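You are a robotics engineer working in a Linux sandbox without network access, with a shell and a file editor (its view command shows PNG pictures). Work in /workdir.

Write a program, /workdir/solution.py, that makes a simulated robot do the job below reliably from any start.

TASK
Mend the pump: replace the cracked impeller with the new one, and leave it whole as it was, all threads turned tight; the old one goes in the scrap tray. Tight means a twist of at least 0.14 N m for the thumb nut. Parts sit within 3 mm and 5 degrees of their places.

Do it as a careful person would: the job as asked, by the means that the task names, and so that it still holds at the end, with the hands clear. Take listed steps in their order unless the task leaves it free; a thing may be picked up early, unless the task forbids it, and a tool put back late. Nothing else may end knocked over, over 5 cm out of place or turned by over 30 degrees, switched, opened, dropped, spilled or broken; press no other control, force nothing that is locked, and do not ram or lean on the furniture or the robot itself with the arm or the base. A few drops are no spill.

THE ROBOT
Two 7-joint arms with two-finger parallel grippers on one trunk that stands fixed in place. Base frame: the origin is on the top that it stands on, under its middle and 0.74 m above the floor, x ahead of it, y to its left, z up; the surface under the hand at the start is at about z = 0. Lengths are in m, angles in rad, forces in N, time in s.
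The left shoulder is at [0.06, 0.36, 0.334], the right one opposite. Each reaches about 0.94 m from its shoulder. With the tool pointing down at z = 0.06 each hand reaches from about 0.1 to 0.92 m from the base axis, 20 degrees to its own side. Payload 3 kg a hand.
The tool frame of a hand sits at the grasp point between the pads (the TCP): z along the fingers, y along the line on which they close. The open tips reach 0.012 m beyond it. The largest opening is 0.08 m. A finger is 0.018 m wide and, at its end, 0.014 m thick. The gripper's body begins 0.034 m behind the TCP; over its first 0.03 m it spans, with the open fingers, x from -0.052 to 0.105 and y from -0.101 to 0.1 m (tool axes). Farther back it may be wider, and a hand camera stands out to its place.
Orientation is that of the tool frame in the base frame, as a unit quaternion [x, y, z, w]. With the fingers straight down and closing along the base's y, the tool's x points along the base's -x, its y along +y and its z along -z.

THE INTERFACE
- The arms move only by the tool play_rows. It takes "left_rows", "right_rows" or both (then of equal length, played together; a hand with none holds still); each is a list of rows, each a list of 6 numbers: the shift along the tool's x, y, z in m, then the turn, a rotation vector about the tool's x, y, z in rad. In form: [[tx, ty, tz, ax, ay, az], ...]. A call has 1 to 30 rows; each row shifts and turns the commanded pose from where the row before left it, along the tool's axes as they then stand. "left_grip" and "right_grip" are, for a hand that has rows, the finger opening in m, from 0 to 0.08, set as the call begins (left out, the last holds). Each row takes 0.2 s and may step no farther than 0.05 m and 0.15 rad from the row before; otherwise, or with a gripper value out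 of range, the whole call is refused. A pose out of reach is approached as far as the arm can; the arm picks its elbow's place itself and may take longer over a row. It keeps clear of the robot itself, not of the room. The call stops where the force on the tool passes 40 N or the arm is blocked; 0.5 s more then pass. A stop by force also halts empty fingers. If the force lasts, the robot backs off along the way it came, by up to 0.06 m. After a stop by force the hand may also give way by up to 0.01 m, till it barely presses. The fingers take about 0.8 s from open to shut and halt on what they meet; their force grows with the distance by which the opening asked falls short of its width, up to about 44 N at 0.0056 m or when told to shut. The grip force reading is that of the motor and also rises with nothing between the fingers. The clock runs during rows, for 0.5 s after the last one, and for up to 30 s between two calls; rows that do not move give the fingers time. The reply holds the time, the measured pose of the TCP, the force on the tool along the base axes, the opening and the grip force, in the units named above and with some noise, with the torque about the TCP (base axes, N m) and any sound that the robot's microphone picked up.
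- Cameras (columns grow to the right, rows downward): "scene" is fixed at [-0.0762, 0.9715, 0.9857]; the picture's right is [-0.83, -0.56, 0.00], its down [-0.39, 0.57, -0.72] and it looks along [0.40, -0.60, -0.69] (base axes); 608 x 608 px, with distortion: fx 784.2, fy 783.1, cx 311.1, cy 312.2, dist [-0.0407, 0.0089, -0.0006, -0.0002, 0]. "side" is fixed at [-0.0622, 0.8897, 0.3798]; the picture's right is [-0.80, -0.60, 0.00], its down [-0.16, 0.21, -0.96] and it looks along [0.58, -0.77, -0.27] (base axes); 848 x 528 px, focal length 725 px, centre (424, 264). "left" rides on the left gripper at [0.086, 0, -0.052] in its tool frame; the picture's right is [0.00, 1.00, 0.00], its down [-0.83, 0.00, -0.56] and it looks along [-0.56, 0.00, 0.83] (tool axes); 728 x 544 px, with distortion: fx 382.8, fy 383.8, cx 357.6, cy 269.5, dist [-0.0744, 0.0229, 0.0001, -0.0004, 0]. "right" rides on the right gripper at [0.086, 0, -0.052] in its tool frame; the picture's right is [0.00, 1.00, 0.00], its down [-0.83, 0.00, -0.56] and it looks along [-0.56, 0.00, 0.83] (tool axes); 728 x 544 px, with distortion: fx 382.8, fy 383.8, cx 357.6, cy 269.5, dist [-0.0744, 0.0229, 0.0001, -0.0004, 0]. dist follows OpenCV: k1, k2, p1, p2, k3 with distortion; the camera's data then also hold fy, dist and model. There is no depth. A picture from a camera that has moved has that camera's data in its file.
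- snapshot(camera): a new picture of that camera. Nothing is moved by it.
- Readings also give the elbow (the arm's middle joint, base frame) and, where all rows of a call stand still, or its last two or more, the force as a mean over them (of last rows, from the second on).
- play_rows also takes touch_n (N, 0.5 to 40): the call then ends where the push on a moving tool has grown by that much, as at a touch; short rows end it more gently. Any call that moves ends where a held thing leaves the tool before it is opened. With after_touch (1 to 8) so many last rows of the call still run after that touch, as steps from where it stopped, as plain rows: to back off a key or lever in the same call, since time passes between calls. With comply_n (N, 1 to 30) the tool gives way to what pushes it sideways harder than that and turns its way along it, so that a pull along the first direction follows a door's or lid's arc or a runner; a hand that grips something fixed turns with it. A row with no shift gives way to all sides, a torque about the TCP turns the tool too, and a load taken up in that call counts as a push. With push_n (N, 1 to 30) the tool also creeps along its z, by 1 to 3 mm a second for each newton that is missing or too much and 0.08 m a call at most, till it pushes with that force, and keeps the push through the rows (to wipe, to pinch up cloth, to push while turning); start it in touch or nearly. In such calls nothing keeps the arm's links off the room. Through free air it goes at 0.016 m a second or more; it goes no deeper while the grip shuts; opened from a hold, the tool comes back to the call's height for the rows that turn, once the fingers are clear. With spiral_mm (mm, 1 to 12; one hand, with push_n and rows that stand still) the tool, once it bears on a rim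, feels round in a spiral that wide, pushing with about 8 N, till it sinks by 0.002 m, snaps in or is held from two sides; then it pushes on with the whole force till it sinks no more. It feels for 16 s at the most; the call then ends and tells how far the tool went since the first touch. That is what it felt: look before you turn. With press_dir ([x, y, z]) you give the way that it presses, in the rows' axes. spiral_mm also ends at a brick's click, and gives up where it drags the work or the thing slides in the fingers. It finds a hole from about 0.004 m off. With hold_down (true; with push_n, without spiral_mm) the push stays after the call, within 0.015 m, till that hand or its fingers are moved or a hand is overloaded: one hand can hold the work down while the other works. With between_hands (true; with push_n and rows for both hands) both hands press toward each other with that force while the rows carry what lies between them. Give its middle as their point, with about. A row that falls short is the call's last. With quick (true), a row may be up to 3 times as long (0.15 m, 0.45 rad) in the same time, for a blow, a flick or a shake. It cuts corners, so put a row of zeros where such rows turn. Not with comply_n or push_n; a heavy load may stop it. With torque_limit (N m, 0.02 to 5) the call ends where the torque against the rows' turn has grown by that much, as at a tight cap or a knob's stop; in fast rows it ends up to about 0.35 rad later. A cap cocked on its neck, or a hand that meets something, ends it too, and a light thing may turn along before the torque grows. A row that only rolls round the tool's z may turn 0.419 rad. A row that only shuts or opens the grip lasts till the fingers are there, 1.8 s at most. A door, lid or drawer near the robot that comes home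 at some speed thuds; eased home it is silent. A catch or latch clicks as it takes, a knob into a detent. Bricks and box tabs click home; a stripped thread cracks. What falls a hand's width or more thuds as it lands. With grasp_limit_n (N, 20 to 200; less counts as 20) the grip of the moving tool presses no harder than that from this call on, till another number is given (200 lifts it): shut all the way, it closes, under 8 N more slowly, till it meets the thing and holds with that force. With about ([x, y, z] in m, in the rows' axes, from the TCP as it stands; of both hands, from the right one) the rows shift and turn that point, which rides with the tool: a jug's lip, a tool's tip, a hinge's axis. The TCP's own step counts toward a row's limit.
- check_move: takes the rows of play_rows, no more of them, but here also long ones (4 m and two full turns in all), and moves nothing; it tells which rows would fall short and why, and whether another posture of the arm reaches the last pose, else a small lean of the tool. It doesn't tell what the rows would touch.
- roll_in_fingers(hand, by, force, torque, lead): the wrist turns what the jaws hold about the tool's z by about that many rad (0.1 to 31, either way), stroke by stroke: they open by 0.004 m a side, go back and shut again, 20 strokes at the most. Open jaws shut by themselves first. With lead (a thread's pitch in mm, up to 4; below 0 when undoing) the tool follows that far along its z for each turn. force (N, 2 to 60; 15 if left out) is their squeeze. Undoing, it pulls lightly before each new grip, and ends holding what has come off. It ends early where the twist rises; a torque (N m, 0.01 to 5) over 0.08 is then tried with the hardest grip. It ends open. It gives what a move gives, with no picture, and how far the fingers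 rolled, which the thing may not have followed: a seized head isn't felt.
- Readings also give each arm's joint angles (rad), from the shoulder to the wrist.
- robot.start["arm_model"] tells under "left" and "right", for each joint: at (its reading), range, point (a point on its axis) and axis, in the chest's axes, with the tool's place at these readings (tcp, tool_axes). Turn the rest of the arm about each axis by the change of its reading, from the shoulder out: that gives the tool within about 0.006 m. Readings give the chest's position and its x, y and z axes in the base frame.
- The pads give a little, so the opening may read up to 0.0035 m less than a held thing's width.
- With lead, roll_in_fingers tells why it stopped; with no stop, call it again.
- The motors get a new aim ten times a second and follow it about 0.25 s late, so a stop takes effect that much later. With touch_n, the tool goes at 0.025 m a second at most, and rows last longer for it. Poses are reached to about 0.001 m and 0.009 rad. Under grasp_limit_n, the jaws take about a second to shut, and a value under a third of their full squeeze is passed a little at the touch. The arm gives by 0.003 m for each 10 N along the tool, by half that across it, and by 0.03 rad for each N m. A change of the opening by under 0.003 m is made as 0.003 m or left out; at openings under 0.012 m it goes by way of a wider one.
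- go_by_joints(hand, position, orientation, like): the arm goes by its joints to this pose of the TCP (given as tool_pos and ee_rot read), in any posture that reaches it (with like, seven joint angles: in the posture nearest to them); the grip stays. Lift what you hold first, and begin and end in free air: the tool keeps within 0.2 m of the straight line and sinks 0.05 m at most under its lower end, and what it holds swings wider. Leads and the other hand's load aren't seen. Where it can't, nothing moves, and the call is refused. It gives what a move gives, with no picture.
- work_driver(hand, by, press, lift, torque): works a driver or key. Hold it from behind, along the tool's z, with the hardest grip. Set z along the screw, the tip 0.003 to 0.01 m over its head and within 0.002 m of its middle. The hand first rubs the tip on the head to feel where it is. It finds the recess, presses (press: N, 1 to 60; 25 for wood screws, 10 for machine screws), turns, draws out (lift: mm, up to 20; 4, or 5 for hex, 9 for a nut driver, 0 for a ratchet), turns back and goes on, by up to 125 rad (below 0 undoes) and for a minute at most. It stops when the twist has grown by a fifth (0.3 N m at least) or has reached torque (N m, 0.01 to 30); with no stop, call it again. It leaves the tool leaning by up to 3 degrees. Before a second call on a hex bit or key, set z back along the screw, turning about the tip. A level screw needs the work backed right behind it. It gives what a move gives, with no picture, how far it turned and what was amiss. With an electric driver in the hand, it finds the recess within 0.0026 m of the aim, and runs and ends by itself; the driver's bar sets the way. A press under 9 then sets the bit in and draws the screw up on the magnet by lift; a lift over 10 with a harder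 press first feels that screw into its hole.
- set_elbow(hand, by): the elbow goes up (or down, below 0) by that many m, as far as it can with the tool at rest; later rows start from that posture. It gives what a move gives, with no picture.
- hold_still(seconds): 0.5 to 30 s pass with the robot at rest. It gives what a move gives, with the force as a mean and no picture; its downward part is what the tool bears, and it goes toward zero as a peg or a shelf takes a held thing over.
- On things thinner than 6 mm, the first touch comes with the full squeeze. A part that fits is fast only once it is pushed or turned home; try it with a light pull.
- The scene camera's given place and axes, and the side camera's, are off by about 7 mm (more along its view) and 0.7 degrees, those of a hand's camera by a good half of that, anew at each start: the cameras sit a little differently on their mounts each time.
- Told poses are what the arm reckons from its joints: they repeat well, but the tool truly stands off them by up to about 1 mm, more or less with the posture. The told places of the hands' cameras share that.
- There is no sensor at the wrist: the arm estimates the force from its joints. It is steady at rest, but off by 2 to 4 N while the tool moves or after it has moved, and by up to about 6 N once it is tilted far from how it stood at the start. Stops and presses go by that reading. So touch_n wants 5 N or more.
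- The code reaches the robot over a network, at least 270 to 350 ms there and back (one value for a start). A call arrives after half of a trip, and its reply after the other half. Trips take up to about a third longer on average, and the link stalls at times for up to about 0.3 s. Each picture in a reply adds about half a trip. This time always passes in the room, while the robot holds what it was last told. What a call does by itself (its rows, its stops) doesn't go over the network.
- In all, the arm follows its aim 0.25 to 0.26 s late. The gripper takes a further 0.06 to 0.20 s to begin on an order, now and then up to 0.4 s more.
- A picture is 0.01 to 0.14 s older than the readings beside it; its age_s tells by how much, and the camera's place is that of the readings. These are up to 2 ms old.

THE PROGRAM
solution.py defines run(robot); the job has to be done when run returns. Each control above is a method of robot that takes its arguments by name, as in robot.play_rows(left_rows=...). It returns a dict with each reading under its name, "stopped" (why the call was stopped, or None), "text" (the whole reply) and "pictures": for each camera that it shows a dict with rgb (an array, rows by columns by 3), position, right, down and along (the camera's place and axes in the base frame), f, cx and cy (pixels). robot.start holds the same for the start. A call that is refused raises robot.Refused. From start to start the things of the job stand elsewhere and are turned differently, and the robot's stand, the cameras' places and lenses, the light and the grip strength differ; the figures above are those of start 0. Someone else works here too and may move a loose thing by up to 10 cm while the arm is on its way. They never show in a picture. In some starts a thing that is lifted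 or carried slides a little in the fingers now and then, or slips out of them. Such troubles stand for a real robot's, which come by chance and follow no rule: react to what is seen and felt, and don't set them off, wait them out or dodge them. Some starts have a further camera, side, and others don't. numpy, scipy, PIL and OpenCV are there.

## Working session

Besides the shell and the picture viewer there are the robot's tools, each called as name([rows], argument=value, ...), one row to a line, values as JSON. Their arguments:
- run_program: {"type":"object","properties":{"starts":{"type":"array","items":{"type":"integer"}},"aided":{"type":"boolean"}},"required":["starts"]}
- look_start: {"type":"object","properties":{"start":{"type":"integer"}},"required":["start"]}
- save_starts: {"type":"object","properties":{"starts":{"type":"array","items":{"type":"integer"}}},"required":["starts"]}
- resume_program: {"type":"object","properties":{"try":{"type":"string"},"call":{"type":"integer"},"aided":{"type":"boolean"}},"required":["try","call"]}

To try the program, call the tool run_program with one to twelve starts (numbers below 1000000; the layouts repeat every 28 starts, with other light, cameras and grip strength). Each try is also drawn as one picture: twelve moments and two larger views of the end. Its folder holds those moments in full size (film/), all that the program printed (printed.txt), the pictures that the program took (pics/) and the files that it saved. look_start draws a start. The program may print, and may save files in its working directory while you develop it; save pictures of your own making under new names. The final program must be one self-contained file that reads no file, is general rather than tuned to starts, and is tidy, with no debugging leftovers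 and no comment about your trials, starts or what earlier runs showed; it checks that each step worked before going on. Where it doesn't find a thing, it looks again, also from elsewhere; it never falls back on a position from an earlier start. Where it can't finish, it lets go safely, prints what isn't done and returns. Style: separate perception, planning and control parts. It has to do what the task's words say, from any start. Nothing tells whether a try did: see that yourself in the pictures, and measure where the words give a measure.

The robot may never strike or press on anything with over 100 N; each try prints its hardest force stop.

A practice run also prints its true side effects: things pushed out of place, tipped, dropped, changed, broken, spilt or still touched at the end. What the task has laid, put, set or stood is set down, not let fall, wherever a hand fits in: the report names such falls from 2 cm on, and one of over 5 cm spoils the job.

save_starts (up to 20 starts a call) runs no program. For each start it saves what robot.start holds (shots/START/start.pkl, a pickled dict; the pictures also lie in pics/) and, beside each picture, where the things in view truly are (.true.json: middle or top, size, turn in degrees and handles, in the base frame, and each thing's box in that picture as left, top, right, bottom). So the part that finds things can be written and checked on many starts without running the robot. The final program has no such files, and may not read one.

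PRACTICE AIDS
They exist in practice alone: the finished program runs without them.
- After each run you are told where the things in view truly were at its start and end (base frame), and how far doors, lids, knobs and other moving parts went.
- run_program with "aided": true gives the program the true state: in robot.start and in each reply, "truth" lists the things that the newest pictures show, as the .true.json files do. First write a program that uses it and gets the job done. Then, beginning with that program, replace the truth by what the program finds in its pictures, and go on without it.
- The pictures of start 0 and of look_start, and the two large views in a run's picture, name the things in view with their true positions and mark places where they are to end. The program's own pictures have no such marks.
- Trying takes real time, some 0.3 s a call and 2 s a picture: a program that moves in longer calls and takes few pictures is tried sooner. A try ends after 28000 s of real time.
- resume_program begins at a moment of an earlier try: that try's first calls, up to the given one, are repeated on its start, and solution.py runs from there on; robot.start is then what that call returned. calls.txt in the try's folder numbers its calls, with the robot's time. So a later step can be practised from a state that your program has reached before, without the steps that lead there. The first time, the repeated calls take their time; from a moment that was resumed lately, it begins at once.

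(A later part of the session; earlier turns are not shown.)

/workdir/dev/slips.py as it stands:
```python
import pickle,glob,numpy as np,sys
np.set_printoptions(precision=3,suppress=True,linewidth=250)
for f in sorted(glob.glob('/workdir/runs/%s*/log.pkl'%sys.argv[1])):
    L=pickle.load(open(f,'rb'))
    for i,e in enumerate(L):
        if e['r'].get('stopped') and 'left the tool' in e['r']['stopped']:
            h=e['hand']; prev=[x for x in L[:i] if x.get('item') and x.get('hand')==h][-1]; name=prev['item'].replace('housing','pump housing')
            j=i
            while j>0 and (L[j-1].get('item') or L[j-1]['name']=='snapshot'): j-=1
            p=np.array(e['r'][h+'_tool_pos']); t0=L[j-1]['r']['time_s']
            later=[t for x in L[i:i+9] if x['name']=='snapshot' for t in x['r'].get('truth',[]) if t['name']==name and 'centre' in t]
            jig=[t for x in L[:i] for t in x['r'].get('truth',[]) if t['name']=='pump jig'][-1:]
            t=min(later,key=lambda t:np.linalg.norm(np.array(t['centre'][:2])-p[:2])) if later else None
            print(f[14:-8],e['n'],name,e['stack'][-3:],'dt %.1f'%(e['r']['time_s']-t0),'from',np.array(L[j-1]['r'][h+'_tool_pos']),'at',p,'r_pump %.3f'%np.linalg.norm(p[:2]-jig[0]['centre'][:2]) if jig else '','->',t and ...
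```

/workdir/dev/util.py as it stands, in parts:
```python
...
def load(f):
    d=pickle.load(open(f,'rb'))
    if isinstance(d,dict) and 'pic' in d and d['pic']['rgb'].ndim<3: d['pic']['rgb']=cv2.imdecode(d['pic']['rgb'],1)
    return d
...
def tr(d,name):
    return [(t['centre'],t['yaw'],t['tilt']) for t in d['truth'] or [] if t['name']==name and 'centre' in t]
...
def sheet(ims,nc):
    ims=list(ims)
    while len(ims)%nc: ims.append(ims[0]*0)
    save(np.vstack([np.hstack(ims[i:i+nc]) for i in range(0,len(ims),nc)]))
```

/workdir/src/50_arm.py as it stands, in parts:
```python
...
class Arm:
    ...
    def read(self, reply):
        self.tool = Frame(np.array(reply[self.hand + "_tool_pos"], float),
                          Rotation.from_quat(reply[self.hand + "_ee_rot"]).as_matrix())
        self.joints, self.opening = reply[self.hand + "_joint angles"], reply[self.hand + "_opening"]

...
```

View /workdir/pics/a.png

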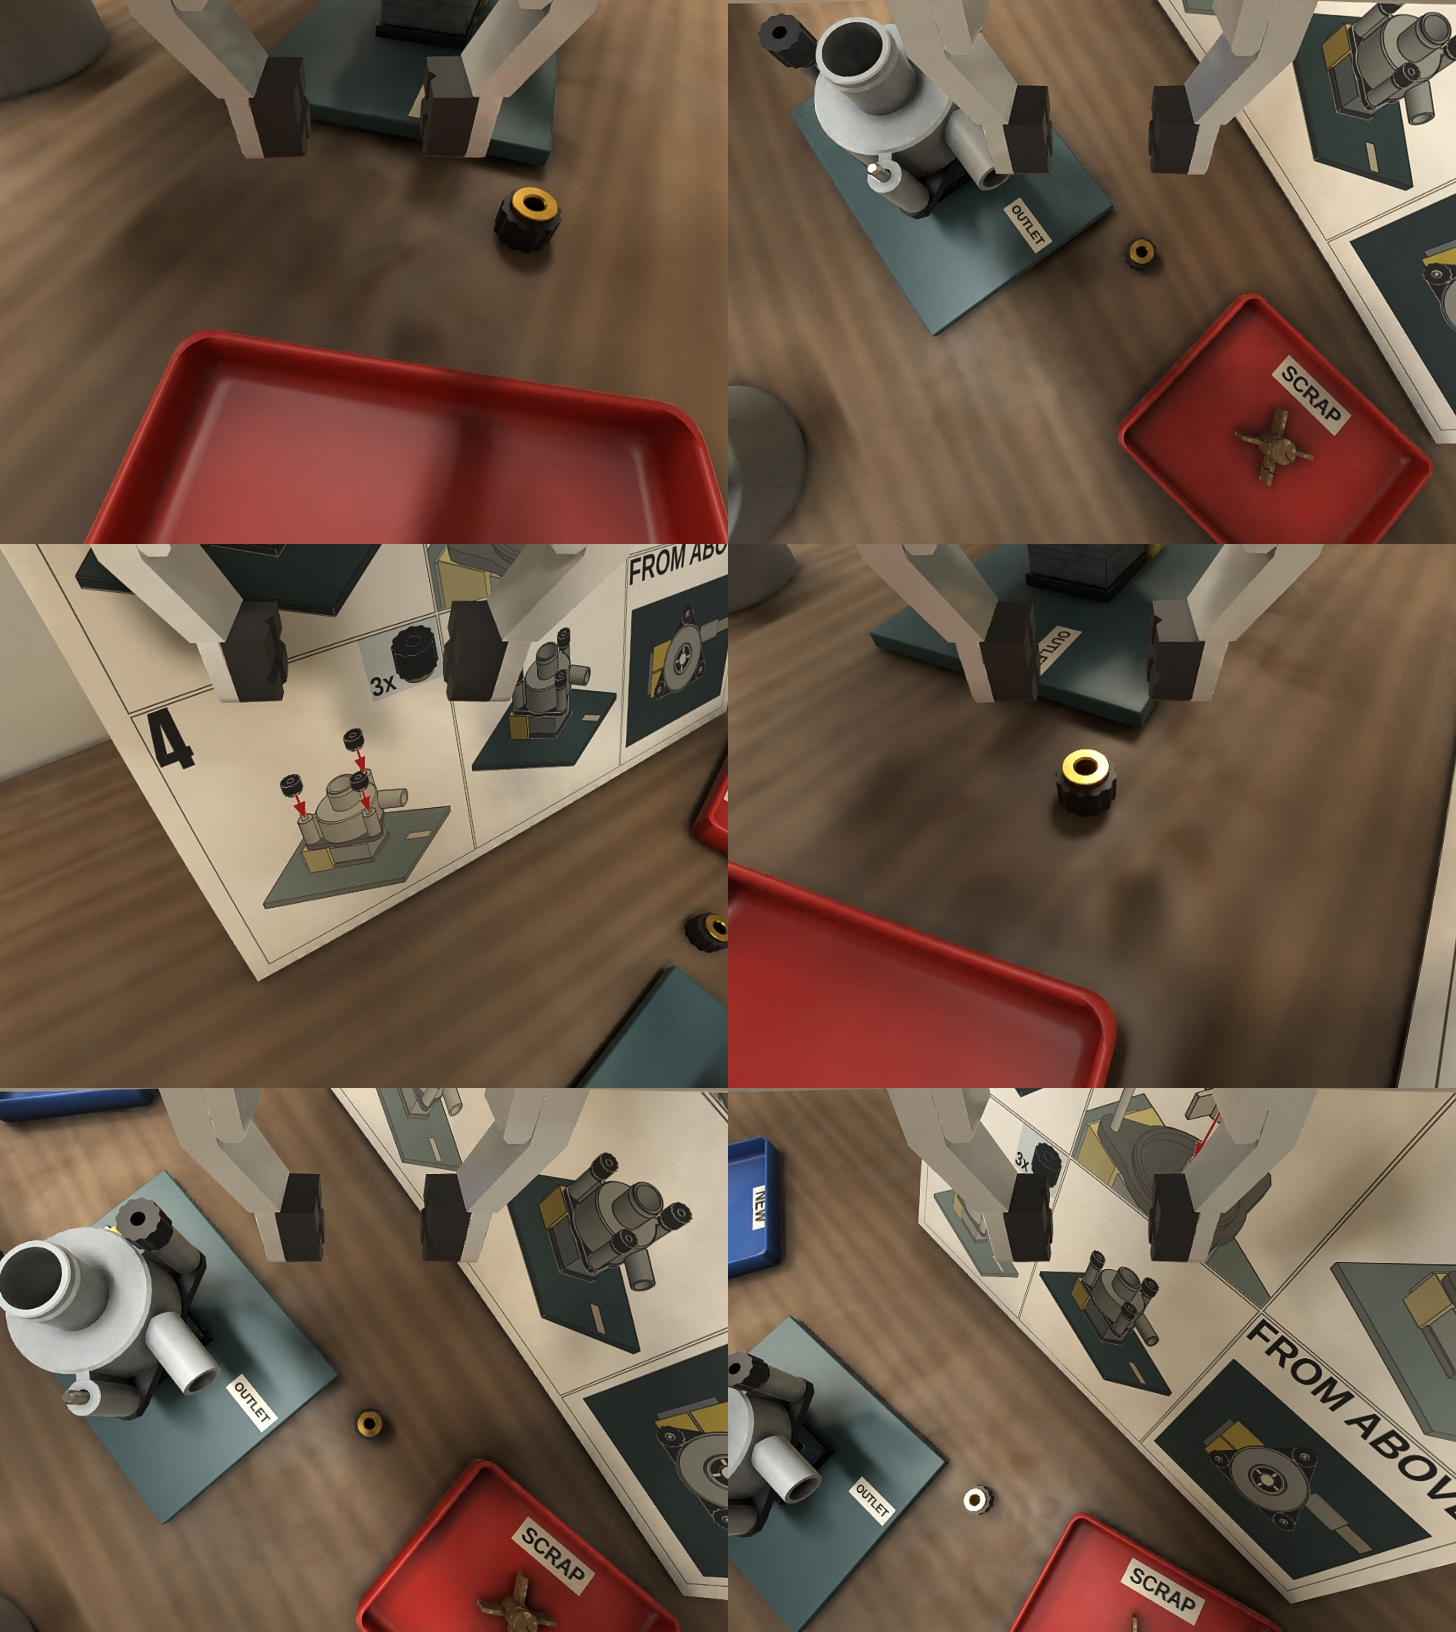

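```bash
cd /workdir; sed -n '/put the housing back/,$p' runs/026_start51/note.txt | head -30| cut -c1-160; echo; python dev/slips.py 026; echo; grep -n -A14 "slipped" runs/026_start35/note.txt | cut -c1-160
```

```text
== put the housing back call 273 t 666.5
   278 find_part housing [0.1737 0.0843 0.    ] yaw -164.1 tilt 0.0
SETBACK call 284 the housing slipped out of the fingers
   286 find_part housing None
   288 find_part housing None
   290 search_tray blue None
   290 find_part housing None
   292 find_part housing [0.1735 0.0792 0.    ] yaw -119.9 tilt 0.0
   295 find_part housing None
SETBACK call 295 the housing has been moved
   299 find_part housing None
   301 find_part housing None
   303 search_tray blue [0.3665 0.26   0.    ] yaw 89.0 tilt 0.0
   303 find_part housing None
   305 find_part housing None
SETBACK call 306 a move was refused: it found no way there; nothing moved
   310 find_part housing None
   312 find_part housing None
   314 search_tray blue [0.3645 0.2595 0.    ] yaw 92.0 tilt 0.0
   314 find_part housing None
   316 find_part housing [0.2065 0.0928 0.    ] yaw -74.9 tilt 0.0
   319 find_part housing None
SETBACK call 319 the housing has been moved
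   323 find_part housing None
   325 find_part housing [0.2071 0.0925 0.    ] yaw 164.8 tilt 0.0
   328 find_part housing None
SETBACK call 328 the housing has been moved
   332 find_part housing None
   334 find_part housing None
   336 search_tray blue [0.3655 0.2605 0.    ] yaw 92.0 tilt 0.0

026_start35 143 thumb nut ['come_down', 'lower', 'slide'] dt 11.0 from [ 0.213 -0.037  0.11 ] at [ 0.353 -0.077  0.081] r_pump 0.148 -> ([0.342, -0.077, 0.01], 90)
026_start51 284 pump housing ['bring', 'hover', 'travel'] dt 5.5 from [0.173 0.084 0.047] at [0.173 0.084 0.167] r_pump 0.152 -> ([0.196, 0.085, 0.03], 8)
026_start70 144 thumb nut ['park', 'set_down', 'travel'] dt 6.4 from [0.185 0.147 0.11 ] at [ 0.21  -0.029  0.146] r_pump 0.139 -> ([0.21, -0.03, 0.007], 0)
026_start70 208 thumb nut ['come_down', 'lower', 'slide'] dt 7.1 from [0.194 0.068 0.109] at [ 0.279 -0.025  0.107] r_pump 0.149 -> ([0.245, -0.044, 0.007], 180)

20:SETBACK call 143 the thumb nut slipped out of the fingers
21-   149 find_part thumb nut None
22-   151 find_part thumb nut [ 0.3432 -0.0785 -0.    ] yaw -0.0 tilt 0.0
23-== take off thumb nut 3 call 151 t 374.8
24-   156 refine_pump  [ 0.2063 -0.0809 -0.    ] yaw -127.9 tilt 0.0
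25-   211 shows_ground wood True
26-   215 find_part thumb nut [0.3227 0.0131 0.    ] yaw 0.0 tilt 0.0
27-== take off the housing call 215 t 535.2
28-   219 refine_pump  [ 0.2057 -0.08   -0.    ] yaw -128.6 tilt 0.0
29-   228 shows_ground wood True
30-   232 find_part housing [ 0.3137 -0.1864  0.    ] yaw 103.1 tilt 0.0
31-== put the cracked impeller in the scrap tray call 232 t 572.9
32-   236 refine_pump  [ 0.2054 -0.0799 -0.    ] yaw -128.6 tilt 0.0
33-   245 shows_ground red True
34-   249 find_part cracked impeller [ 0.4433 -0.3512  0.004 ] yaw 16.7 tilt 0.0
--
88:SETBACK call 483 the thumb nut slipped out of the fingers
89-   489 search_pump  [ 0.1953 -0.0847  0.    ] yaw 45.0 tilt 0.0
90-   489 refine_pump  None
91-   489 shows_part thumb nut False
92-   491 find_part thumb nut [ 0.2405 -0.0515  0.0087] yaw -0.0 tilt 0.0
93-SETBACK call 491 no hand can get at the thumb nut
94-   495 find_part thumb nut None
95-   497 find_part thumb nut None
96-   499 find_part thumb nut None
97-   501 find_part thumb nut None
98-   503 find_part thumb nut None
99-   505 find_part thumb nut None
100-   509 find_part thumb nut None
101-   511 find_part thumb nut None
102-   513 find_part thumb nut None
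```

```bash
cd /workdir; python dev/lg.py 026_start51 273 296 "pump housing" | cut -c1-220; python dev/lg.py 026_start35 465 490 "thumb nut" | cut -c1-260; cat > /tmp/a.py <<'E'
exec(open('/workdir/dev/util.py').read())
ims=[]
for r,n in [(51,286),(51,295),(35,149),(35,151)]:
    d=load('runs/026_start%d/v%04d.pkl'%(r,n)); print(n,d['hand'],d['gains'],d['p'],tr(d,'thumb nut'),tr(d,'pump housing')); ims.append(d['pic']['rgb'][::-1,::-1])
sheet(ims,2)
E
python /tmp/a.py
```

```text
273 look fit_impeller>leave_seated T[0.168, 0.072, 0.027] -164 0
274 r grip [0.3116 0.0205 0.1169] e[ 0.1 -0.   0.4] y0.98 l-0.00 F[-1.2 -3.1  3.4] Mz-0.07 op0.0459 T[0.168, 0.072, 0.027] -164 0
275 r travel [0.3115 0.0204 0.1325] e[ 0.  -0.1  0.5] y0.98 l-0.00 F[ 0.2 -3.2  0.3] Mz-0.01 op0.0459 T[0.168, 0.072, 0.027] -164 0
276 r J [0.1736 0.0844 0.1322] e[-0.2 -0.   0.2] y-0.25 l0.00 F[-1.3 -1.6 -0.6] Mz0.00 op0.0459 T[0.168, 0.072, 0.027] -164 0
277 r lower [0.1732 0.0846 0.0871] e[-0.6  0.2  0.1] y-0.25 l0.00 F[-2.3 -2.4  2.1] Mz0.22 op0.0459 T[0.168, 0.072, 0.027] -164 0
278 look fetch>pick_up T[0.168, 0.072, 0.027] -164 0
279 r pick_up [0.1731 0.0844 0.0872] e[-0.6  0.1  0.2] y-0.25 l0.00 F[-2.2 -2.4  1.9] Mz0.24 op0.0459 T[0.168, 0.072, 0.027] -164 0
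280 r lower [0.1733 0.0843 0.047 ] e[-0.4  0.  -0. ] y-0.25 l0.00 F[-2.9 -3.2  2.8] Mz0.20 op0.0459 T[0.168, 0.072, 0.027] -164 0
281 r grip [0.1732 0.0843 0.0471] e[-0.5  0.   0.1] y-0.25 l0.00 F[-2.7 -3.4  2. ] Mz0.19 op0.0313 T[0.169, 0.073, 0.027] -164 0
282 r rise [0.1736 0.0842 0.0768] e[-0.1 -0.1 -0.2] y-0.25 l0.00 F[-1.5 -1.  -0.6] Mz-0.05 op0.0313 T[0.169, 0.073, 0.057] -164 0
283 r travel [0.1733 0.0837 0.1669] e[-0.4 -0.6 -0.1] y-0.25 l0.00 F[-0.8 -3.3  0.8] Mz-0.02 op0.0322 T[0.174, 0.072, 0.105] -169 17
284 r J [0.1733 0.0839 0.1668] e[0. 0. 0.] y1.00 l-0.00 F[-0.7 -3.4  0.9] Mz-0.02 op0.0000 STOP stopped (right hand): the held thing left the tool; the commanded pose is now the measured T[0.196, 0.085, 0.03] 164 8
285 r J [0.1814 0.113  0.1269] e[ 0.1 -0.2  0.1] y1.32 l0.25 F[ 0.1 -3.7  2.4] Mz0.09 op0.0000 T[0.196, 0.085, 0.03] 164 8
286 look locate>views_around T[0.196, 0.085, 0.03] 164 8
287 r J [0.1869 0.137  0.2425] e[-0.5  0.   0.2] y1.32 l0.45 F[ 1.3 -1.5  0.2] Mz-0.17 op0.0000 T[0.196, 0.085, 0.03] 164 8
288 look locate>views_around T[0.196, 0.085, 0.03] 164 8
289 r J [0.3194 0.1321 0.1921] e[ 0.1 -0.3 -0.2] y1.09 l0.45 F[ 0.9 -1.2 -1.4] Mz-0.06 op0.0000 T[0.196, 0.085, 0.03] 164 8
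290 look locate>views_around T[0.196, 0.085, 0.03] 164 8
291 r J [0.1739 0.203  0.1284] e[0.3 0.1 0.3] y1.37 l0.00 F[-1.3 -2.7  1.1] Mz0.10 op0.0000 T[0.196, 0.085, 0.03] 164 8
292 look locate>views_around T[0.196, 0.085, 0.03] 164 8
293 r grip [0.1741 0.2028 0.1284] e[ 0.5 -0.1  0.3] y1.37 l0.00 F[-1.2 -2.8  1.1] Mz0.09 op0.0462 T[0.196, 0.085, 0.03] 164 8
294 r J [0.1731 0.0796 0.0871] e[-0.4  0.4  0.1] y-0.25 l0.00 F[-2.1 -1.4  0.6] Mz0.12 op0.0462 T[0.196, 0.085, 0.03] 164 8
295 look fetch>pick_up T[0.196, 0.085, 0.03] 164 8
296 r grip [0.1731 0.0796 0.0871] e[-0.4  0.4  0.1] y-0.25 l0.00 F[-2.  -1.3  0.6] Mz0.13 op0.0583 T[0.196, 0.085, 0.03] 164 8
465 r stroke [ 0.2123 -0.0352  0.1349] e[-0.2 -0.  -0.1] y2.28 l0.00 F[-0.7  1.5  1.5] Mz-0.13 op0.0207 T[0.214, -0.036, 0.129] 64 90
466 r bear_on [ 0.2123 -0.0352  0.1348] e[-0.2 -0.  -0.2] y2.28 l0.00 F[0.5 1.5 2.2] Mz-0.08 op0.0207 T[0.214, -0.036, 0.129] 65 90
467 r lower [ 0.2125 -0.035   0.1109] e[ 0.   0.2 -0.1] y2.28 l0.00 F[-1.1  0.2  2.9] Mz0.13 op0.0207 T[0.214, -0.036, 0.106] 65 90
468 r lower [ 0.2124 -0.0351  0.1081] e[-0.1  0.1  0. ] y2.28 l0.00 F[-2.8  0.8  1.8] Mz0.16 op0.0207 STOP T[0.214, -0.036, 0.103] 65 90
469 r stroke [ 0.2123 -0.0348  0.108 ] e[-0.2  0.4  1.2] y0.58 l0.00 F[0.6 1.6 3.7] Mz0.17 op0.0207 T[0.211, -0.036, 0.103] -32 90
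470 r rise [ 0.2121 -0.0351  0.1105] e[-0.4  0.1 -0.3] y0.58 l0.00 F[ 0.2 -0.6  2.5] Mz0.01 op0.0207 T[0.211, -0.037, 0.105] -32 90
471 r stroke [ 0.212  -0.0352  0.1153] e[-0.5 -0.  -0.7] y2.28 l0.00 F[-1.1 -0.2  0.9] Mz-0.01 op0.0207 T[0.214, -0.036, 0.11] 65 90
472 r bear_on [ 0.2121 -0.0353  0.1152] e[-0.4 -0.1 -0.8] y2.28 l0.00 F[ 0.3 -1.2  1.1] Mz0.07 op0.0207 T[0.214, -0.036, 0.11] 65 90
473 r lower [ 0.2122 -0.0352  0.1109] e[-0.3 -0.  -0.1] y2.28 l0.00 F[-1.4  0.2  1.1] Mz0.01 op0.0207 T[0.214, -0.036, 0.106] 66 90
474 r lower [ 0.2123 -0.0351  0.108 ] e[-0.2  0.1  0. ] y2.28 l0.00 F[-0.9  0.3  3.7] Mz0.06 op0.0207 STOP T[0.214, -0.036, 0.103] 66 90
475 r feel_round [ 0.2117 -0.046   0.103 ] e[0. 0. 0.] y2.28 l0.00 F[-10.4  -8.   12. ] Mz-0.07 op0.0204 the right tool went since the first touch: [-0.0007, -0.0108, -0.0046] T[0.213, -0.047, 0.098] 5 96
476 r stroke [ 0.2123 -0.0438  0.0995] e[ 0.6  2.2 -2.2] y0.53 l-0.00 F[-8.7  0.6  3.1] Mz0.21 op0.0204 T[0.211, -0.045, 0.095] -88 95
477 r rise [ 0.2127 -0.0442  0.102 ] e[ 1.   1.8 -3.7] y0.53 l-0.00 F[-6.5  3.7 -3.2] Mz0.14 op0.0204 T[0.212, -0.045, 0.097] -88 95
478 r stroke [ 0.2154 -0.0334  0.1135] e[ 2.9  1.8 -2.5] y2.28 l0.00 F[-0.5 -1.2  1. ] Mz-0.02 op0.0204 T[0.217, -0.034, 0.109] 3 97
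479 r bear_on [ 0.2154 -0.0334  0.1134] e[ 2.9  1.8 -2.6] y2.28 l0.00 F[ 1.8 -1.2  1.5] Mz0.01 op0.0204 T[0.217, -0.034, 0.109] 3 97
480 r lower [ 0.2156 -0.0335  0.1086] e[ 3.1  1.7 -2.4] y2.28 l0.00 F[-1.   2.   2.7] Mz0.01 op0.0204 T[0.217, -0.035, 0.104] 3 97
481 r lower [ 0.2156 -0.0331  0.1079] e[3.1 2.1 0. ] y2.28 l0.00 F[-0.7  0.2  5.2] Mz0.09 op0.0204 STOP T[0.217, -0.034, 0.103] 3 97
482 r feel_round [ 0.2163 -0.0322  0.1069] e[0. 0. 0.] y2.28 l0.00 F[ 0.4 -1.1  8.1] Mz-0.03 op0.0201 the right tool went since the first touch: [0.0006, 0.0007, -0.001] T[0.218, -0.033, 0.102] 69 88
483 r stroke [ 0.2292 -0.0178  0.1167] e[0. 0. 0.] y0.55 l0.00 F[ 0.3 -1.2  2.8] Mz0.19 op0.0000 STOP stopped in row 4 (right hand): the force on the tool passed its limit at 60 N (the reading heard: thud|stops so far: 1, the hardest at 60 N T[0.257, -0.12, 0.
484 r grip [ 0.2286 -0.0184  0.1161] e[-0.6 -0.6 -0.6] y2.07 l-0.05 F[-0.2 -0.2  2.4] Mz0.13 op0.0119 stops so far: 1, the hardest at 60 N T[0.257, -0.12, 0.078] 18 17
485 r rise [ 0.2285 -0.0186  0.1511] e[-0.7 -0.8 -0.6] y2.07 l-0.05 F[-1.2 -1.1  2. ] Mz0.02 op0.0119 stops so far: 1, the hardest at 60 N T[0.257, -0.12, 0.078] 18 17
486 r J [ 0.4498 -0.3505  0.6603] e[-0.3 -0.5  0.3] y0.03 l0.00 F[-0.9  0.6  1.5] Mz0.07 op0.0119 stops so far: 1, the hardest at 60 N T[0.257, -0.12, 0.078] 18 17
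487 l J [0.4355 0.1704 0.3166] e[ 0.3 -0.6  0.5] y-0.07 l0.23 F[-0.5  0.9  0.9] Mz0.10 op0.0282 stops so far: 1, the hardest at 60 N T[0.322, 0.012, 0.007] -68 0
488 l J [ 0.2223 -0.1333  0.2122] e[-0.7 -0.5 -0.1] y-1.25 l0.45 F[1.9 0.3 1.6] Mz0.23 op0.0282 stops so far: 1, the hardest at 60 N T[0.257, -0.12, 0.078] 18 17
489 look view_pump>views_around T[0.257, -0.12, 0.078] 18 17 T[0.198, -0.676, 0.01] 63 90 T[0.322, 0.012, 0.007] -68 0
490 l J [ 0.2527 -0.0667  0.1524] e[ 0.5 -0.1  0.1] y-1.15 l0.45 F[ 0.9 -1.2  1.2] Mz0.23 op0.0282 stops so far: 1, the hardest at 60 N T[0.257, -0.12, 0.078] 18 17
286 right [0.9826 1.     1.0558] [0.1814 0.113  0.1269] [([0.285, -0.116, 0.007], 9.0, 0), ([0.334, -0.127, 0.007], -107.0, 0), ([0.254, 0.173, 0.007], -162.0, 0)] [([0.196, 0.085, 0.03], 164.0, 8)]
295 right [0.9826 1.     1.0558] [0.1731 0.0796 0.0871] [([0.285, -0.116, 0.007], 9.0, 0), ([0.334, -0.127, 0.007], -107.0, 0), ([0.254, 0.173, 0.007], -162.0, 0)] [([0.196, 0.085, 0.03], 164.0, 8)]
149 right [1.0365 1.     0.9508] [ 0.3927 -0.0395  0.1522] [([0.203, 0.062, 0.007], -115.0, 0), ([0.342, -0.077, 0.01], 91.0, 90), ([0.163, -0.099, 0.091], -128.0, 0)] [([0.208, -0.094, 0.081], -128.0, 0)]
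151 right [1.0365 1.     0.9508] [ 0.3929 -0.0393  0.2421] [([0.203, 0.062, 0.007], -115.0, 0), ([0.342, -0.077, 0.01], 91.0, 90), ([0.163, -0.099, 0.091], -128.0, 0)] [([0.208, -0.094, 0.081], -128.0, 0)]
```

View /workdir/pics/a.png

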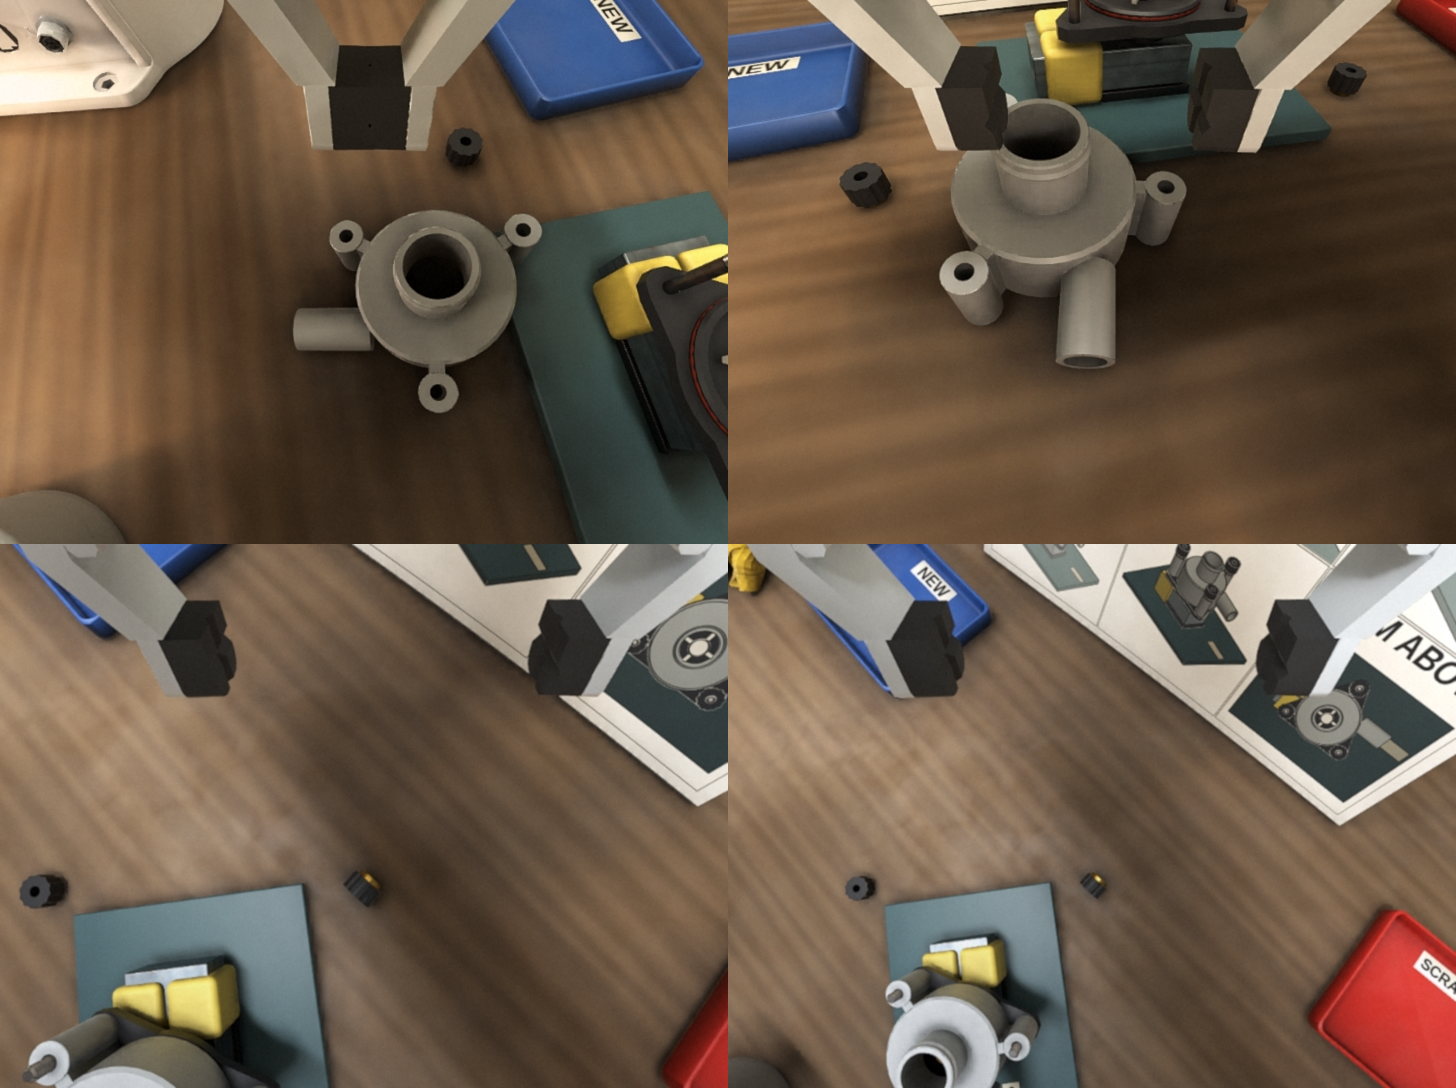

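```bash
cd /workdir; cat dev/slips.py; python dev/slips.py 0 2>&1 | cut -c1-200; cat dev/mkr.sh; ls runs | awk -F_ '{print $1}' | uniq -c | tail -12; df -h /workdir | tail -1
```

```text
import pickle,glob,numpy as np,sys
np.set_printoptions(precision=3,suppress=True,linewidth=250)
for f in sorted(glob.glob('/workdir/runs/%s*/log.pkl'%sys.argv[1])):
    L=pickle.load(open(f,'rb'))
    for i,e in enumerate(L):
        if e['r'].get('stopped') and 'left the tool' in e['r']['stopped']:
            h=e['hand']; prev=[x for x in L[:i] if x.get('item') and x.get('hand')==h][-1]; name=prev['item'].replace('housing','pump housing')
            j=i
            while j>0 and (L[j-1].get('item') or L[j-1]['name']=='snapshot'): j-=1
            p=np.array(e['r'][h+'_tool_pos']); t0=L[j-1]['r']['time_s']
            later=[t for x in L[i:i+9] if x['name']=='snapshot' for t in x['r'].get('truth',[]) if t['name']==name and 'centre' in t]
            jig=[t for x in L[:i] for t in x['r'].get('truth',[]) if t['name']=='pump jig'][-1:]
            t=min(later,key=lambda t:np.linalg.norm(np.array(t['centre'][:2])-p[:2])) if later else None
            print(f[14:-8],e['n'],name,e['stack'][-3:],'dt %.1f'%(e['r']['time_s']-t0),'from',np.array(L[j-1]['r'][h+'_tool_pos']),'at',p,'r_pump %.3f'%np.linalg.norm(p[:2]-jig[0]['centre'][:2]) if jig else '','->',t and (t['centre'],t['tilt']))
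022_start17 224 pump housing ['set_down', 'lower', 'slide'] dt 18.5 from [ 0.177 -0.141  0.101] at [ 0.312 -0.112  0.072] r_pump 0.138 -> ([0.328, -0.12, 0.027], 0)
022_start19 142 thumb nut ['park', 'set_down', 'travel'] dt 9.1 from [ 0.276 -0.058  0.109] at [ 0.315 -0.167  0.148] r_pump 0.103 -> ([0.311, -0.165, 0.007], 0)
025_start32 293 new impeller ['come_down', 'lower', 'slide'] dt 19.6 from [ 0.283 -0.049  0.025] at [ 0.285 -0.049  0.096] r_pump 0.127 -> ([0.286, -0.05, 0.011], 0)
025_start37 80 thumb nut ['park', 'set_down', 'travel'] dt 8.6 from [ 0.301 -0.052  0.109] at [0.384 0.025 0.145] r_pump 0.144 -> ([0.384, 0.024, 0.007], 0)
025_start42 144 thumb nut ['come_down', 'lower', 'slide'] dt 9.4 from [0.186 0.147 0.109] at [ 0.282 -0.02   0.055] r_pump 0.147 -> ([0.283, -0.02, 0.007], 0)
025_start46 228 pump housing ['park', 'set_down', 'travel'] dt 18.5 from [ 0.168 -0.096  0.101] at [ 0.304 -0.071  0.086] r_pump 0.140 -> ([0.338, -0.075, 0.027], 0)
025_start46 466 thumb nut ['hover', 'travel', 'slide'] dt 3.5 from [0.195 0.049 0.015] at [0.195 0.049 0.092] r_pump 0.148 -> ([0.192, 0.043, 0.007], 0)
026_start35 143 thumb nut ['come_down', 'lower', 'slide'] dt 11.0 from [ 0.213 -0.037  0.11 ] at [ 0.353 -0.077  0.081] r_pump 0.148 -> ([0.342, -0.077, 0.01], 90)
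026_start51 284 pump housing ['bring', 'hover', 'travel'] dt 5.5 from [0.173 0.084 0.047] at [0.173 0.084 0.167] r_pump 0.152 -> ([0.196, 0.085, 0.03], 8)
026_start70 144 thumb nut ['park', 'set_down', 'travel'] dt 6.4 from [0.185 0.147 0.11 ] at [ 0.21  -0.029  0.146] r_pump 0.139 -> ([0.21, -0.03, 0.007], 0)
026_start70 208 thumb nut ['come_down', 'lower', 'slide'] dt 7.1 from [0.194 0.068 0.109] at [ 0.279 -0.025  0.107] r_pump 0.149 -> ([0.245, -0.044, 0.007], 180)
#!/bin/bash
# mkr.sh script start : resume experiment on top of src
cd /workdir
cat src/[1-6]*.py > solution.py
echo "STOP = ''" >> solution.py; cat dev/harness.py >> solution.py
python - "$2" >> solution.py <<'P'
import pickle,sys
s=pickle.load(open(f'shots/{sys.argv[1]}/start.pkl','rb'))
print('START =',repr({'arm_model':s['arm_model']}))
P
cat >> solution.py <<'P'
def truth(r, name, near=None):
    t = [t for t in r.get('truth', []) if t['name'] == name and 'centre' in t]
    if near is not None: t = sorted(t, key=lambda t: np.linalg.norm(np.array(t['centre'][:2]) - near[:2]))
    return (t[0]['centre'], t[0]['yaw'], t[0]['tilt']) if t else None
def run(robot):
    P = Proxy(robot); P.start = dict(robot.start, **START)
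    try: experiment(P, Job(P))
    finally: pickle.dump(LOG, open('log.pkl', 'wb'))
P
cat $1 >> solution.py
python -m py_compile solution.py
      1 015
      1 016
      3 017
      3 018
      2 019
      3 020
      1 021
     12 022
     12 023
      1 024
     12 025
     12 026
/dev/vda        252G  4.4G   77G   6% /
```

```bash
cd /workdir; grep -B8 -A12 "out of reach" runs/026_start28/note.txt | cut -c1-170; n=$(grep "out of reach" runs/026_start28/note.txt | awk '{print $3}'); python dev/lg.py 026_start28 $((n-6)) $((n+22)) "thumb nut" | cut -c1-250
```

```text
   262 refine_pump  [ 0.2843  0.1296 -0.    ] yaw -134.7 tilt 0.0
   270 shows_part new impeller True
== put the housing back call 270 t 609.7
   275 find_part housing [0.383  0.0264 0.    ] yaw -82.6 tilt 0.0
   282 refine_pump  [ 0.2841  0.1298 -0.    ] yaw -134.8 tilt 0.0
   282 refine_held housing [-0.0004 -0.0002  0.0463] yaw 119.4 tilt 179.7
   289 shows_part housing True
== screw on thumb nut 1 call 289 t 657.1
SETBACK call 294 out of reach
   298 find_part thumb nut [0.1614 0.1864 0.    ] yaw -0.0 tilt 0.0
SETBACK call 300 a move was refused: it found no way there; nothing moved
   304 find_part thumb nut [0.1615 0.1864 0.    ] yaw -0.0 tilt 0.0
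SETBACK call 304 no hand can get at the thumb nut
   308 find_part thumb nut [0.1614 0.1865 0.    ] yaw -0.0 tilt 0.0
SETBACK call 308 no hand can get at the thumb nut
   312 find_part thumb nut [0.1614 0.1864 0.    ] yaw -0.0 tilt 0.0
SETBACK call 312 no hand can get at the thumb nut
   316 find_part thumb nut [0.1616 0.1865 0.    ] yaw -0.0 tilt 0.0
   321 find_part thumb nut [0.1615 0.1864 0.    ] yaw -0.0 tilt 0.0
   329 refine_pump  [ 0.2828  0.1308 -0.    ] yaw -134.8 tilt 0.0
== screw on thumb nut 2 call 386 t 872.7
288 l rise [0.2832 0.1299 0.1358] e[-0.7  0.1 -0.1] y1.04 l0.01 F[-0.1  0.9 -1.6] Mz-0.06 op0.0456 T[0.162, 0.186, 0.007] 118 0
289 look fit_housing>leave_seated T[0.162, 0.186, 0.007] 118 0 T[0.272, -0.013, 0.007] -71 0 T[0.193, 0.016, 0.007] -63 0
290 l travel [0.2834 0.1292 0.2106] e[-0.5 -0.6 -0.3] y1.04 l0.01 F[-0.1  0.1 -1.3] Mz0.15 op0.0456 T[0.162, 0.186, 0.007] 118 0
291 l J [0.2193 0.6896 0.4202] e[-0.5 -0.5  0.2] y1.12 l0.00 F[ 0.5  0.1 -0.2] Mz-0.07 op0.0456 T[0.162, 0.186, 0.007] 118 0
292 r grip [ 0.4497 -0.3499  0.66  ] e[-0.1  0.   0. ] y0.03 l0.00 F[0.  0.3 1.5] Mz-0.37 op0.0289 T[0.272, -0.013, 0.007] -71 0
293 r J [0.1615 0.1868 0.3699] e[-0.5  0.4 -0.1] y-0.18 l0.00 F[ 0.7 -0.4  0.6] Mz-0.28 op0.0289 T[0.162, 0.186, 0.007] 118 0
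294 r lower [0.1619 0.1868 0.3702] e[0. 0. 0.] y-0.18 l0.00 F[ 0.7 -0.3  0.6] Mz-0.27 op0.0289 right hand out of reach, approached as far as the arm can: row 1 (row 1: the arm would meet the othe T[0.162, 0.186, 0.007] 118 0
295 r J [0.1535 0.1402 0.3662] e[ 0.2 -0.4  0.1] y0.60 l-0.00 F[0.6 0.1 0.4] Mz-0.14 op0.0289 T[0.162, 0.186, 0.007] 118 0
296 r J [0.1595 0.1731 0.3169] e[ 0.   0.1 -0.2] y1.39 l0.00 F[-0.3  0.4  1.7] Mz-0.17 op0.0289 T[0.162, 0.186, 0.007] 118 0
297 r lower [0.1594 0.173  0.0921] e[-0.1 -0.   0. ] y1.39 l0.00 F[0.1 0.3 1.8] Mz-0.22 op0.0289 T[0.162, 0.186, 0.007] 118 0
298 look locate>views_around T[0.162, 0.186, 0.007] 118 0 T[0.272, -0.013, 0.007] -71 0 T[0.193, 0.016, 0.007] -63 0
299 r grip [0.1594 0.1729 0.0921] e[-0.1 -0.1  0. ] y3.74 l0.45 F[0.  0.3 1.9] Mz-0.20 op0.0289 T[0.162, 0.186, 0.007] 118 0
301 r grip [0.1594 0.173  0.0916] e[-0.1 -0.  -0.5] y1.39 l0.00 F[-0.4  0.5  1.6] Mz-0.27 op0.0408 T[0.162, 0.186, 0.007] 118 0
302 r rise [0.1593 0.1724 0.1272] e[-0.2 -0.6  0.1] y1.39 l0.00 F[0.3 0.9 0.7] Mz-0.27 op0.0408 T[0.162, 0.186, 0.007] 118 0
303 r J [0.1593 0.1733 0.0921] e[0.4 0.2 0. ] y1.39 l0.00 F[0.4 0.6 1.2] Mz-0.20 op0.0408 T[0.162, 0.186, 0.007] 118 0
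304 look locate>views_around T[0.162, 0.186, 0.007] 118 0 T[0.272, -0.013, 0.007] -71 0 T[0.193, 0.016, 0.007] -63 0
305 r grip [0.1592 0.1731 0.0921] e[0.3 0.  0. ] y1.39 l0.00 F[0.5 0.6 1.2] Mz-0.21 op0.0527 T[0.162, 0.186, 0.007] 118 0
306 r rise [0.1592 0.1728 0.1269] e[ 0.3 -0.3 -0.2] y1.39 l0.00 F[0.  0.  0.9] Mz-0.36 op0.0527 T[0.162, 0.186, 0.007] 118 0
307 r J [0.1591 0.1732 0.0921] e[0.1 0.2 0. ] y1.39 l0.00 F[ 0.1 -0.5  1.4] Mz-0.22 op0.0527 T[0.162, 0.186, 0.007] 118 0
308 look locate>views_around T[0.162, 0.186, 0.007] 118 0 T[0.272, -0.013, 0.007] -71 0 T[0.193, 0.016, 0.007] -63 0
309 r grip [0.1591 0.1731 0.0921] e[0.1 0.1 0. ] y1.39 l0.00 F[ 0.2 -0.4  1.5] Mz-0.22 op0.0649 T[0.162, 0.186, 0.007] 118 0
310 r rise [0.1591 0.1727 0.1278] e[ 0.1 -0.3  0.7] y1.39 l0.00 F[0.7 0.5 1. ] Mz-0.36 op0.0649 T[0.162, 0.186, 0.007] 118 0
311 r J [0.1591 0.1734 0.0925] e[0.2 0.3 0.4] y1.39 l0.00 F[0.5 0.4 1.4] Mz-0.22 op0.0649 T[0.162, 0.186, 0.007] 118 0
312 look locate>views_around T[0.162, 0.186, 0.007] 118 0 T[0.272, -0.013, 0.007] -71 0 T[0.193, 0.016, 0.007] -63 0
313 r grip [0.1591 0.1732 0.0925] e[0.2 0.1 0.4] y1.39 l0.00 F[0.5 0.4 1.3] Mz-0.20 op0.0768 T[0.162, 0.186, 0.007] 118 0
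314 r rise [0.1584 0.1731 0.1268] e[-0.5 -0.  -0.3] y1.39 l0.00 F[-0.7 -0.2  0.3] Mz-0.42 op0.0768 T[0.162, 0.186, 0.007] 118 0
315 r J [0.1585 0.1733 0.092 ] e[-0.5  0.3 -0.1] y1.39 l0.00 F[-0.9 -0.1  1.2] Mz-0.42 op0.0768 T[0.162, 0.186, 0.007] 118 0
316 look locate>views_around T[0.162, 0.186, 0.007] 118 0 T[0.272, -0.013, 0.007] -71 0 T[0.193, 0.016, 0.007] -63 0
```

```bash
cd /workdir; n=$(grep "passed its limit" runs/026_start55/note.txt | awk '{print $3}'); python dev/lg.py 026_start55 $((n-16)) $((n+8)) "thumb nut" | cut -c1-230; grep -B3 -A6 "housing has been moved" runs/026_start55/note.txt runs/026_start35/note.txt| cut -c1-170
```

```text
469 r stroke [ 0.2329 -0.0272  0.1008] e[ 0.2  0.1 -0.9] y0.79 l0.00 F[ 0.3 -0.3 -0.9] Mz0.06 op0.0186 T[0.233, -0.028, 0.093] 67 0
470 r stroke [ 0.2329 -0.0274  0.1028] e[ 0.2 -0.1  1.4] y2.49 l0.00 F[-0.1  1.3 -0.4] Mz0.16 op0.0286 T[0.233, -0.028, 0.093] 67 0
471 r stroke [ 0.2329 -0.0276  0.1026] e[ 0.2 -0.3  1.2] y0.79 l0.00 F[-1.7 -3.3  3.5] Mz-0.04 op0.0184 T[0.233, -0.028, 0.093] -30 0
472 r stroke [ 0.2329 -0.0269  0.1009] e[ 0.2  0.4 -0.3] y2.49 l0.00 F[ 0.2 -0.2 -2.3] Mz0.19 op0.0285 T[0.233, -0.028, 0.093] -30 0
473 r stroke [ 0.233  -0.0274  0.1005] e[ 0.3 -0.1 -0.7] y0.79 l0.00 F[ 0.8  0.8 -1.5] Mz0.12 op0.0182 T[0.233, -0.028, 0.093] -127 0
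474 r stroke [ 0.2332 -0.0268  0.1004] e[ 0.5  0.5 -0.5] y2.49 l0.00 F[-1.  -0.3 -0.6] Mz0.08 op0.0282 T[0.233, -0.028, 0.093] -127 0
475 r stroke [ 0.2327 -0.0277  0.1   ] e[ 0.  -0.4 -0.9] y0.79 l0.00 F[ 1.4  0.6 -1.4] Mz0.05 op0.0186 T[0.233, -0.028, 0.093] 136 0
476 r stroke [ 0.2331 -0.0272  0.1019] e[0.4 0.1 1.3] y2.49 l0.00 F[ 0.4 -0.8 -2. ] Mz0.05 op0.0286 T[0.233, -0.028, 0.093] 136 0
477 r stroke [ 0.2324 -0.0279  0.1014] e[-0.3 -0.6  0.8] y0.79 l0.00 F[ 0.8 -4.6 -1.1] Mz-0.01 op0.0181 T[0.233, -0.028, 0.092] 38 0
478 r stroke [ 0.2327 -0.0268  0.1004] e[0.  0.5 0. ] y2.49 l0.00 F[ 0.5 -1.8 -1.3] Mz0.04 op0.0282 T[0.233, -0.028, 0.092] 39 0
479 r stroke [ 0.2326 -0.0278  0.1   ] e[-0.1 -0.5 -0.4] y0.79 l0.00 F[-1.2 -3.3  1. ] Mz0.07 op0.0186 T[0.232, -0.028, 0.092] -58 0
480 r stroke [ 0.2327 -0.0271  0.0998] e[ 0.   0.2 -0.3] y2.49 l0.00 F[-1.1 -0.8 -0.7] Mz0.07 op0.0285 T[0.232, -0.028, 0.092] -58 0
481 r stroke [ 0.2322 -0.0278  0.0993] e[-0.5 -0.5 -0.8] y0.79 l0.00 F[-0.1 -3.5  0.3] Mz0.20 op0.0186 T[0.232, -0.028, 0.092] -156 0
482 r stroke [ 0.2328 -0.0268  0.0992] e[ 0.1  0.5 -0.6] y2.49 l0.00 F[-1.  -1.3 -1.4] Mz0.13 op0.0285 T[0.232, -0.028, 0.092] -156 0
483 r stroke [ 0.232  -0.028   0.0985] e[-0.7 -0.7 -1.3] y0.79 l0.00 F[ 0.8 -3.2 -0.6] Mz0.03 op0.0182 T[0.232, -0.028, 0.092] 106 0
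484 r stroke [ 0.2325 -0.0269  0.0992] e[-0.2  0.4 -0.3] y2.49 l0.00 F[-0.7 -0.8 -2. ] Mz0.06 op0.0283 T[0.232, -0.028, 0.092] 107 0
485 r stroke [ 0.2316 -0.0284  0.0988] e[0. 0. 0.] y0.79 l0.00 F[-0.7 -0.6 -0.2] Mz0.18 op0.0186 STOP stopped in row 1 (right hand): the force on the tool passed its limit at 40 N (the reading stops so far: 1, the hardest at 40 N 
486 r grip [ 0.2316 -0.0284  0.0987] e[ 0.   0.  -0.1] y2.49 l-0.00 F[-0.1  0.  -0.7] Mz0.20 op0.0306 stops so far: 1, the hardest at 40 N T[0.232, -0.029, 0.092] 107 0
487 r rise [ 0.2314 -0.0285  0.1334] e[-0.2 -0.1 -0.4] y2.49 l-0.00 F[ 0.3 -0.9 -4. ] Mz0.07 op0.0306 stops so far: 1, the hardest at 40 N T[0.232, -0.029, 0.092] 107 0
488 r grip [ 0.2316 -0.028   0.1342] e[0.  0.4 0.4] y2.49 l-0.00 F[ 0.5 -0.8 -3.7] Mz0.06 op0.0275 stops so far: 1, the hardest at 40 N T[0.232, -0.029, 0.092] 107 0
489 r travel [ 0.2312 -0.0284  0.149 ] e[-0.4  0.   0.2] y2.49 l-0.00 F[ 0.9 -0.2 -3.6] Mz-0.04 op0.0275 stops so far: 1, the hardest at 40 N T[0.232, -0.029, 0.092] 107 0
490 r J [ 0.2331 -0.0264  0.1491] e[-0.1  0.5  0.3] y1.64 l0.00 F[-0.5 -0.8 -2.1] Mz-0.09 op0.0275 stops so far: 1, the hardest at 40 N T[0.232, -0.029, 0.092] 107 0
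491 r lower [ 0.2331 -0.0272  0.135 ] e[-0.1 -0.3  0. ] y1.64 l0.00 F[ 0.9 -0.2 -1. ] Mz0.07 op0.0275 stops so far: 1, the hardest at 40 N T[0.232, -0.029, 0.092] 107 0
492 look come_to_nut>hover T[0.268, 0.042, 0.091] 35 0 T[0.189, 0.038, 0.091] -2 0 T[0.232, -0.029, 0.092] 107 0
493 r come_to_nut [ 0.233  -0.03    0.1351] e[ 0.7 -0.5  0.1] y1.62 l0.00 F[ 0.9  0.7 -1.1] Mz0.14 op0.0275 stops so far: 1, the hardest at 40 N T[0.232, -0.029, 0.092] 107 0
runs/026_start55/note.txt-   270 shows_part new impeller True
runs/026_start55/note.txt-== put the housing back call 270 t 630.6
runs/026_start55/note.txt-   276 find_part housing [ 0.3659  0.0873 -0.    ] yaw -69.2 tilt 0.0
runs/026_start55/note.txt:SETBACK call 276 the housing has been moved
runs/026_start55/note.txt-   280 search_tray blue None
runs/026_start55/note.txt-   280 find_part housing [0.366  0.0867 0.    ] yaw -69.2 tilt 0.0
runs/026_start55/note.txt-   283 find_part housing [ 0.3657  0.0874 -0.    ] yaw -69.2 tilt 0.0
runs/026_start55/note.txt-   291 refine_pump  [0.2313 0.019  0.    ] yaw -55.8 tilt 0.0
runs/026_start55/note.txt-   291 refine_held housing [-0.0001 -0.0003  0.0463] yaw -68.8 tilt 179.8
runs/026_start55/note.txt-   298 shows_part housing True
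--
runs/026_start35/note.txt-   273 shows_part new impeller True
runs/026_start35/note.txt-== put the housing back call 273 t 672.3
runs/026_start35/note.txt-   278 find_part housing None
runs/026_start35/note.txt:SETBACK call 278 the housing has been moved
runs/026_start35/note.txt-   284 find_part housing [ 0.2978 -0.2675  0.    ] yaw 105.6 tilt 0.0
runs/026_start35/note.txt-   289 find_part housing [ 0.2973 -0.2661  0.    ] yaw 105.5 tilt 0.0
runs/026_start35/note.txt-   297 refine_pump  [ 0.2057 -0.08   -0.    ] yaw -128.5 tilt 0.0
runs/026_start35/note.txt-   297 refine_held housing [-0.0004 -0.0004  0.046 ] yaw 8.0 tilt 179.8
runs/026_start35/note.txt-   304 shows_part housing True
runs/026_start35/note.txt-== screw on thumb nut 1 call 304 t 758.7
```

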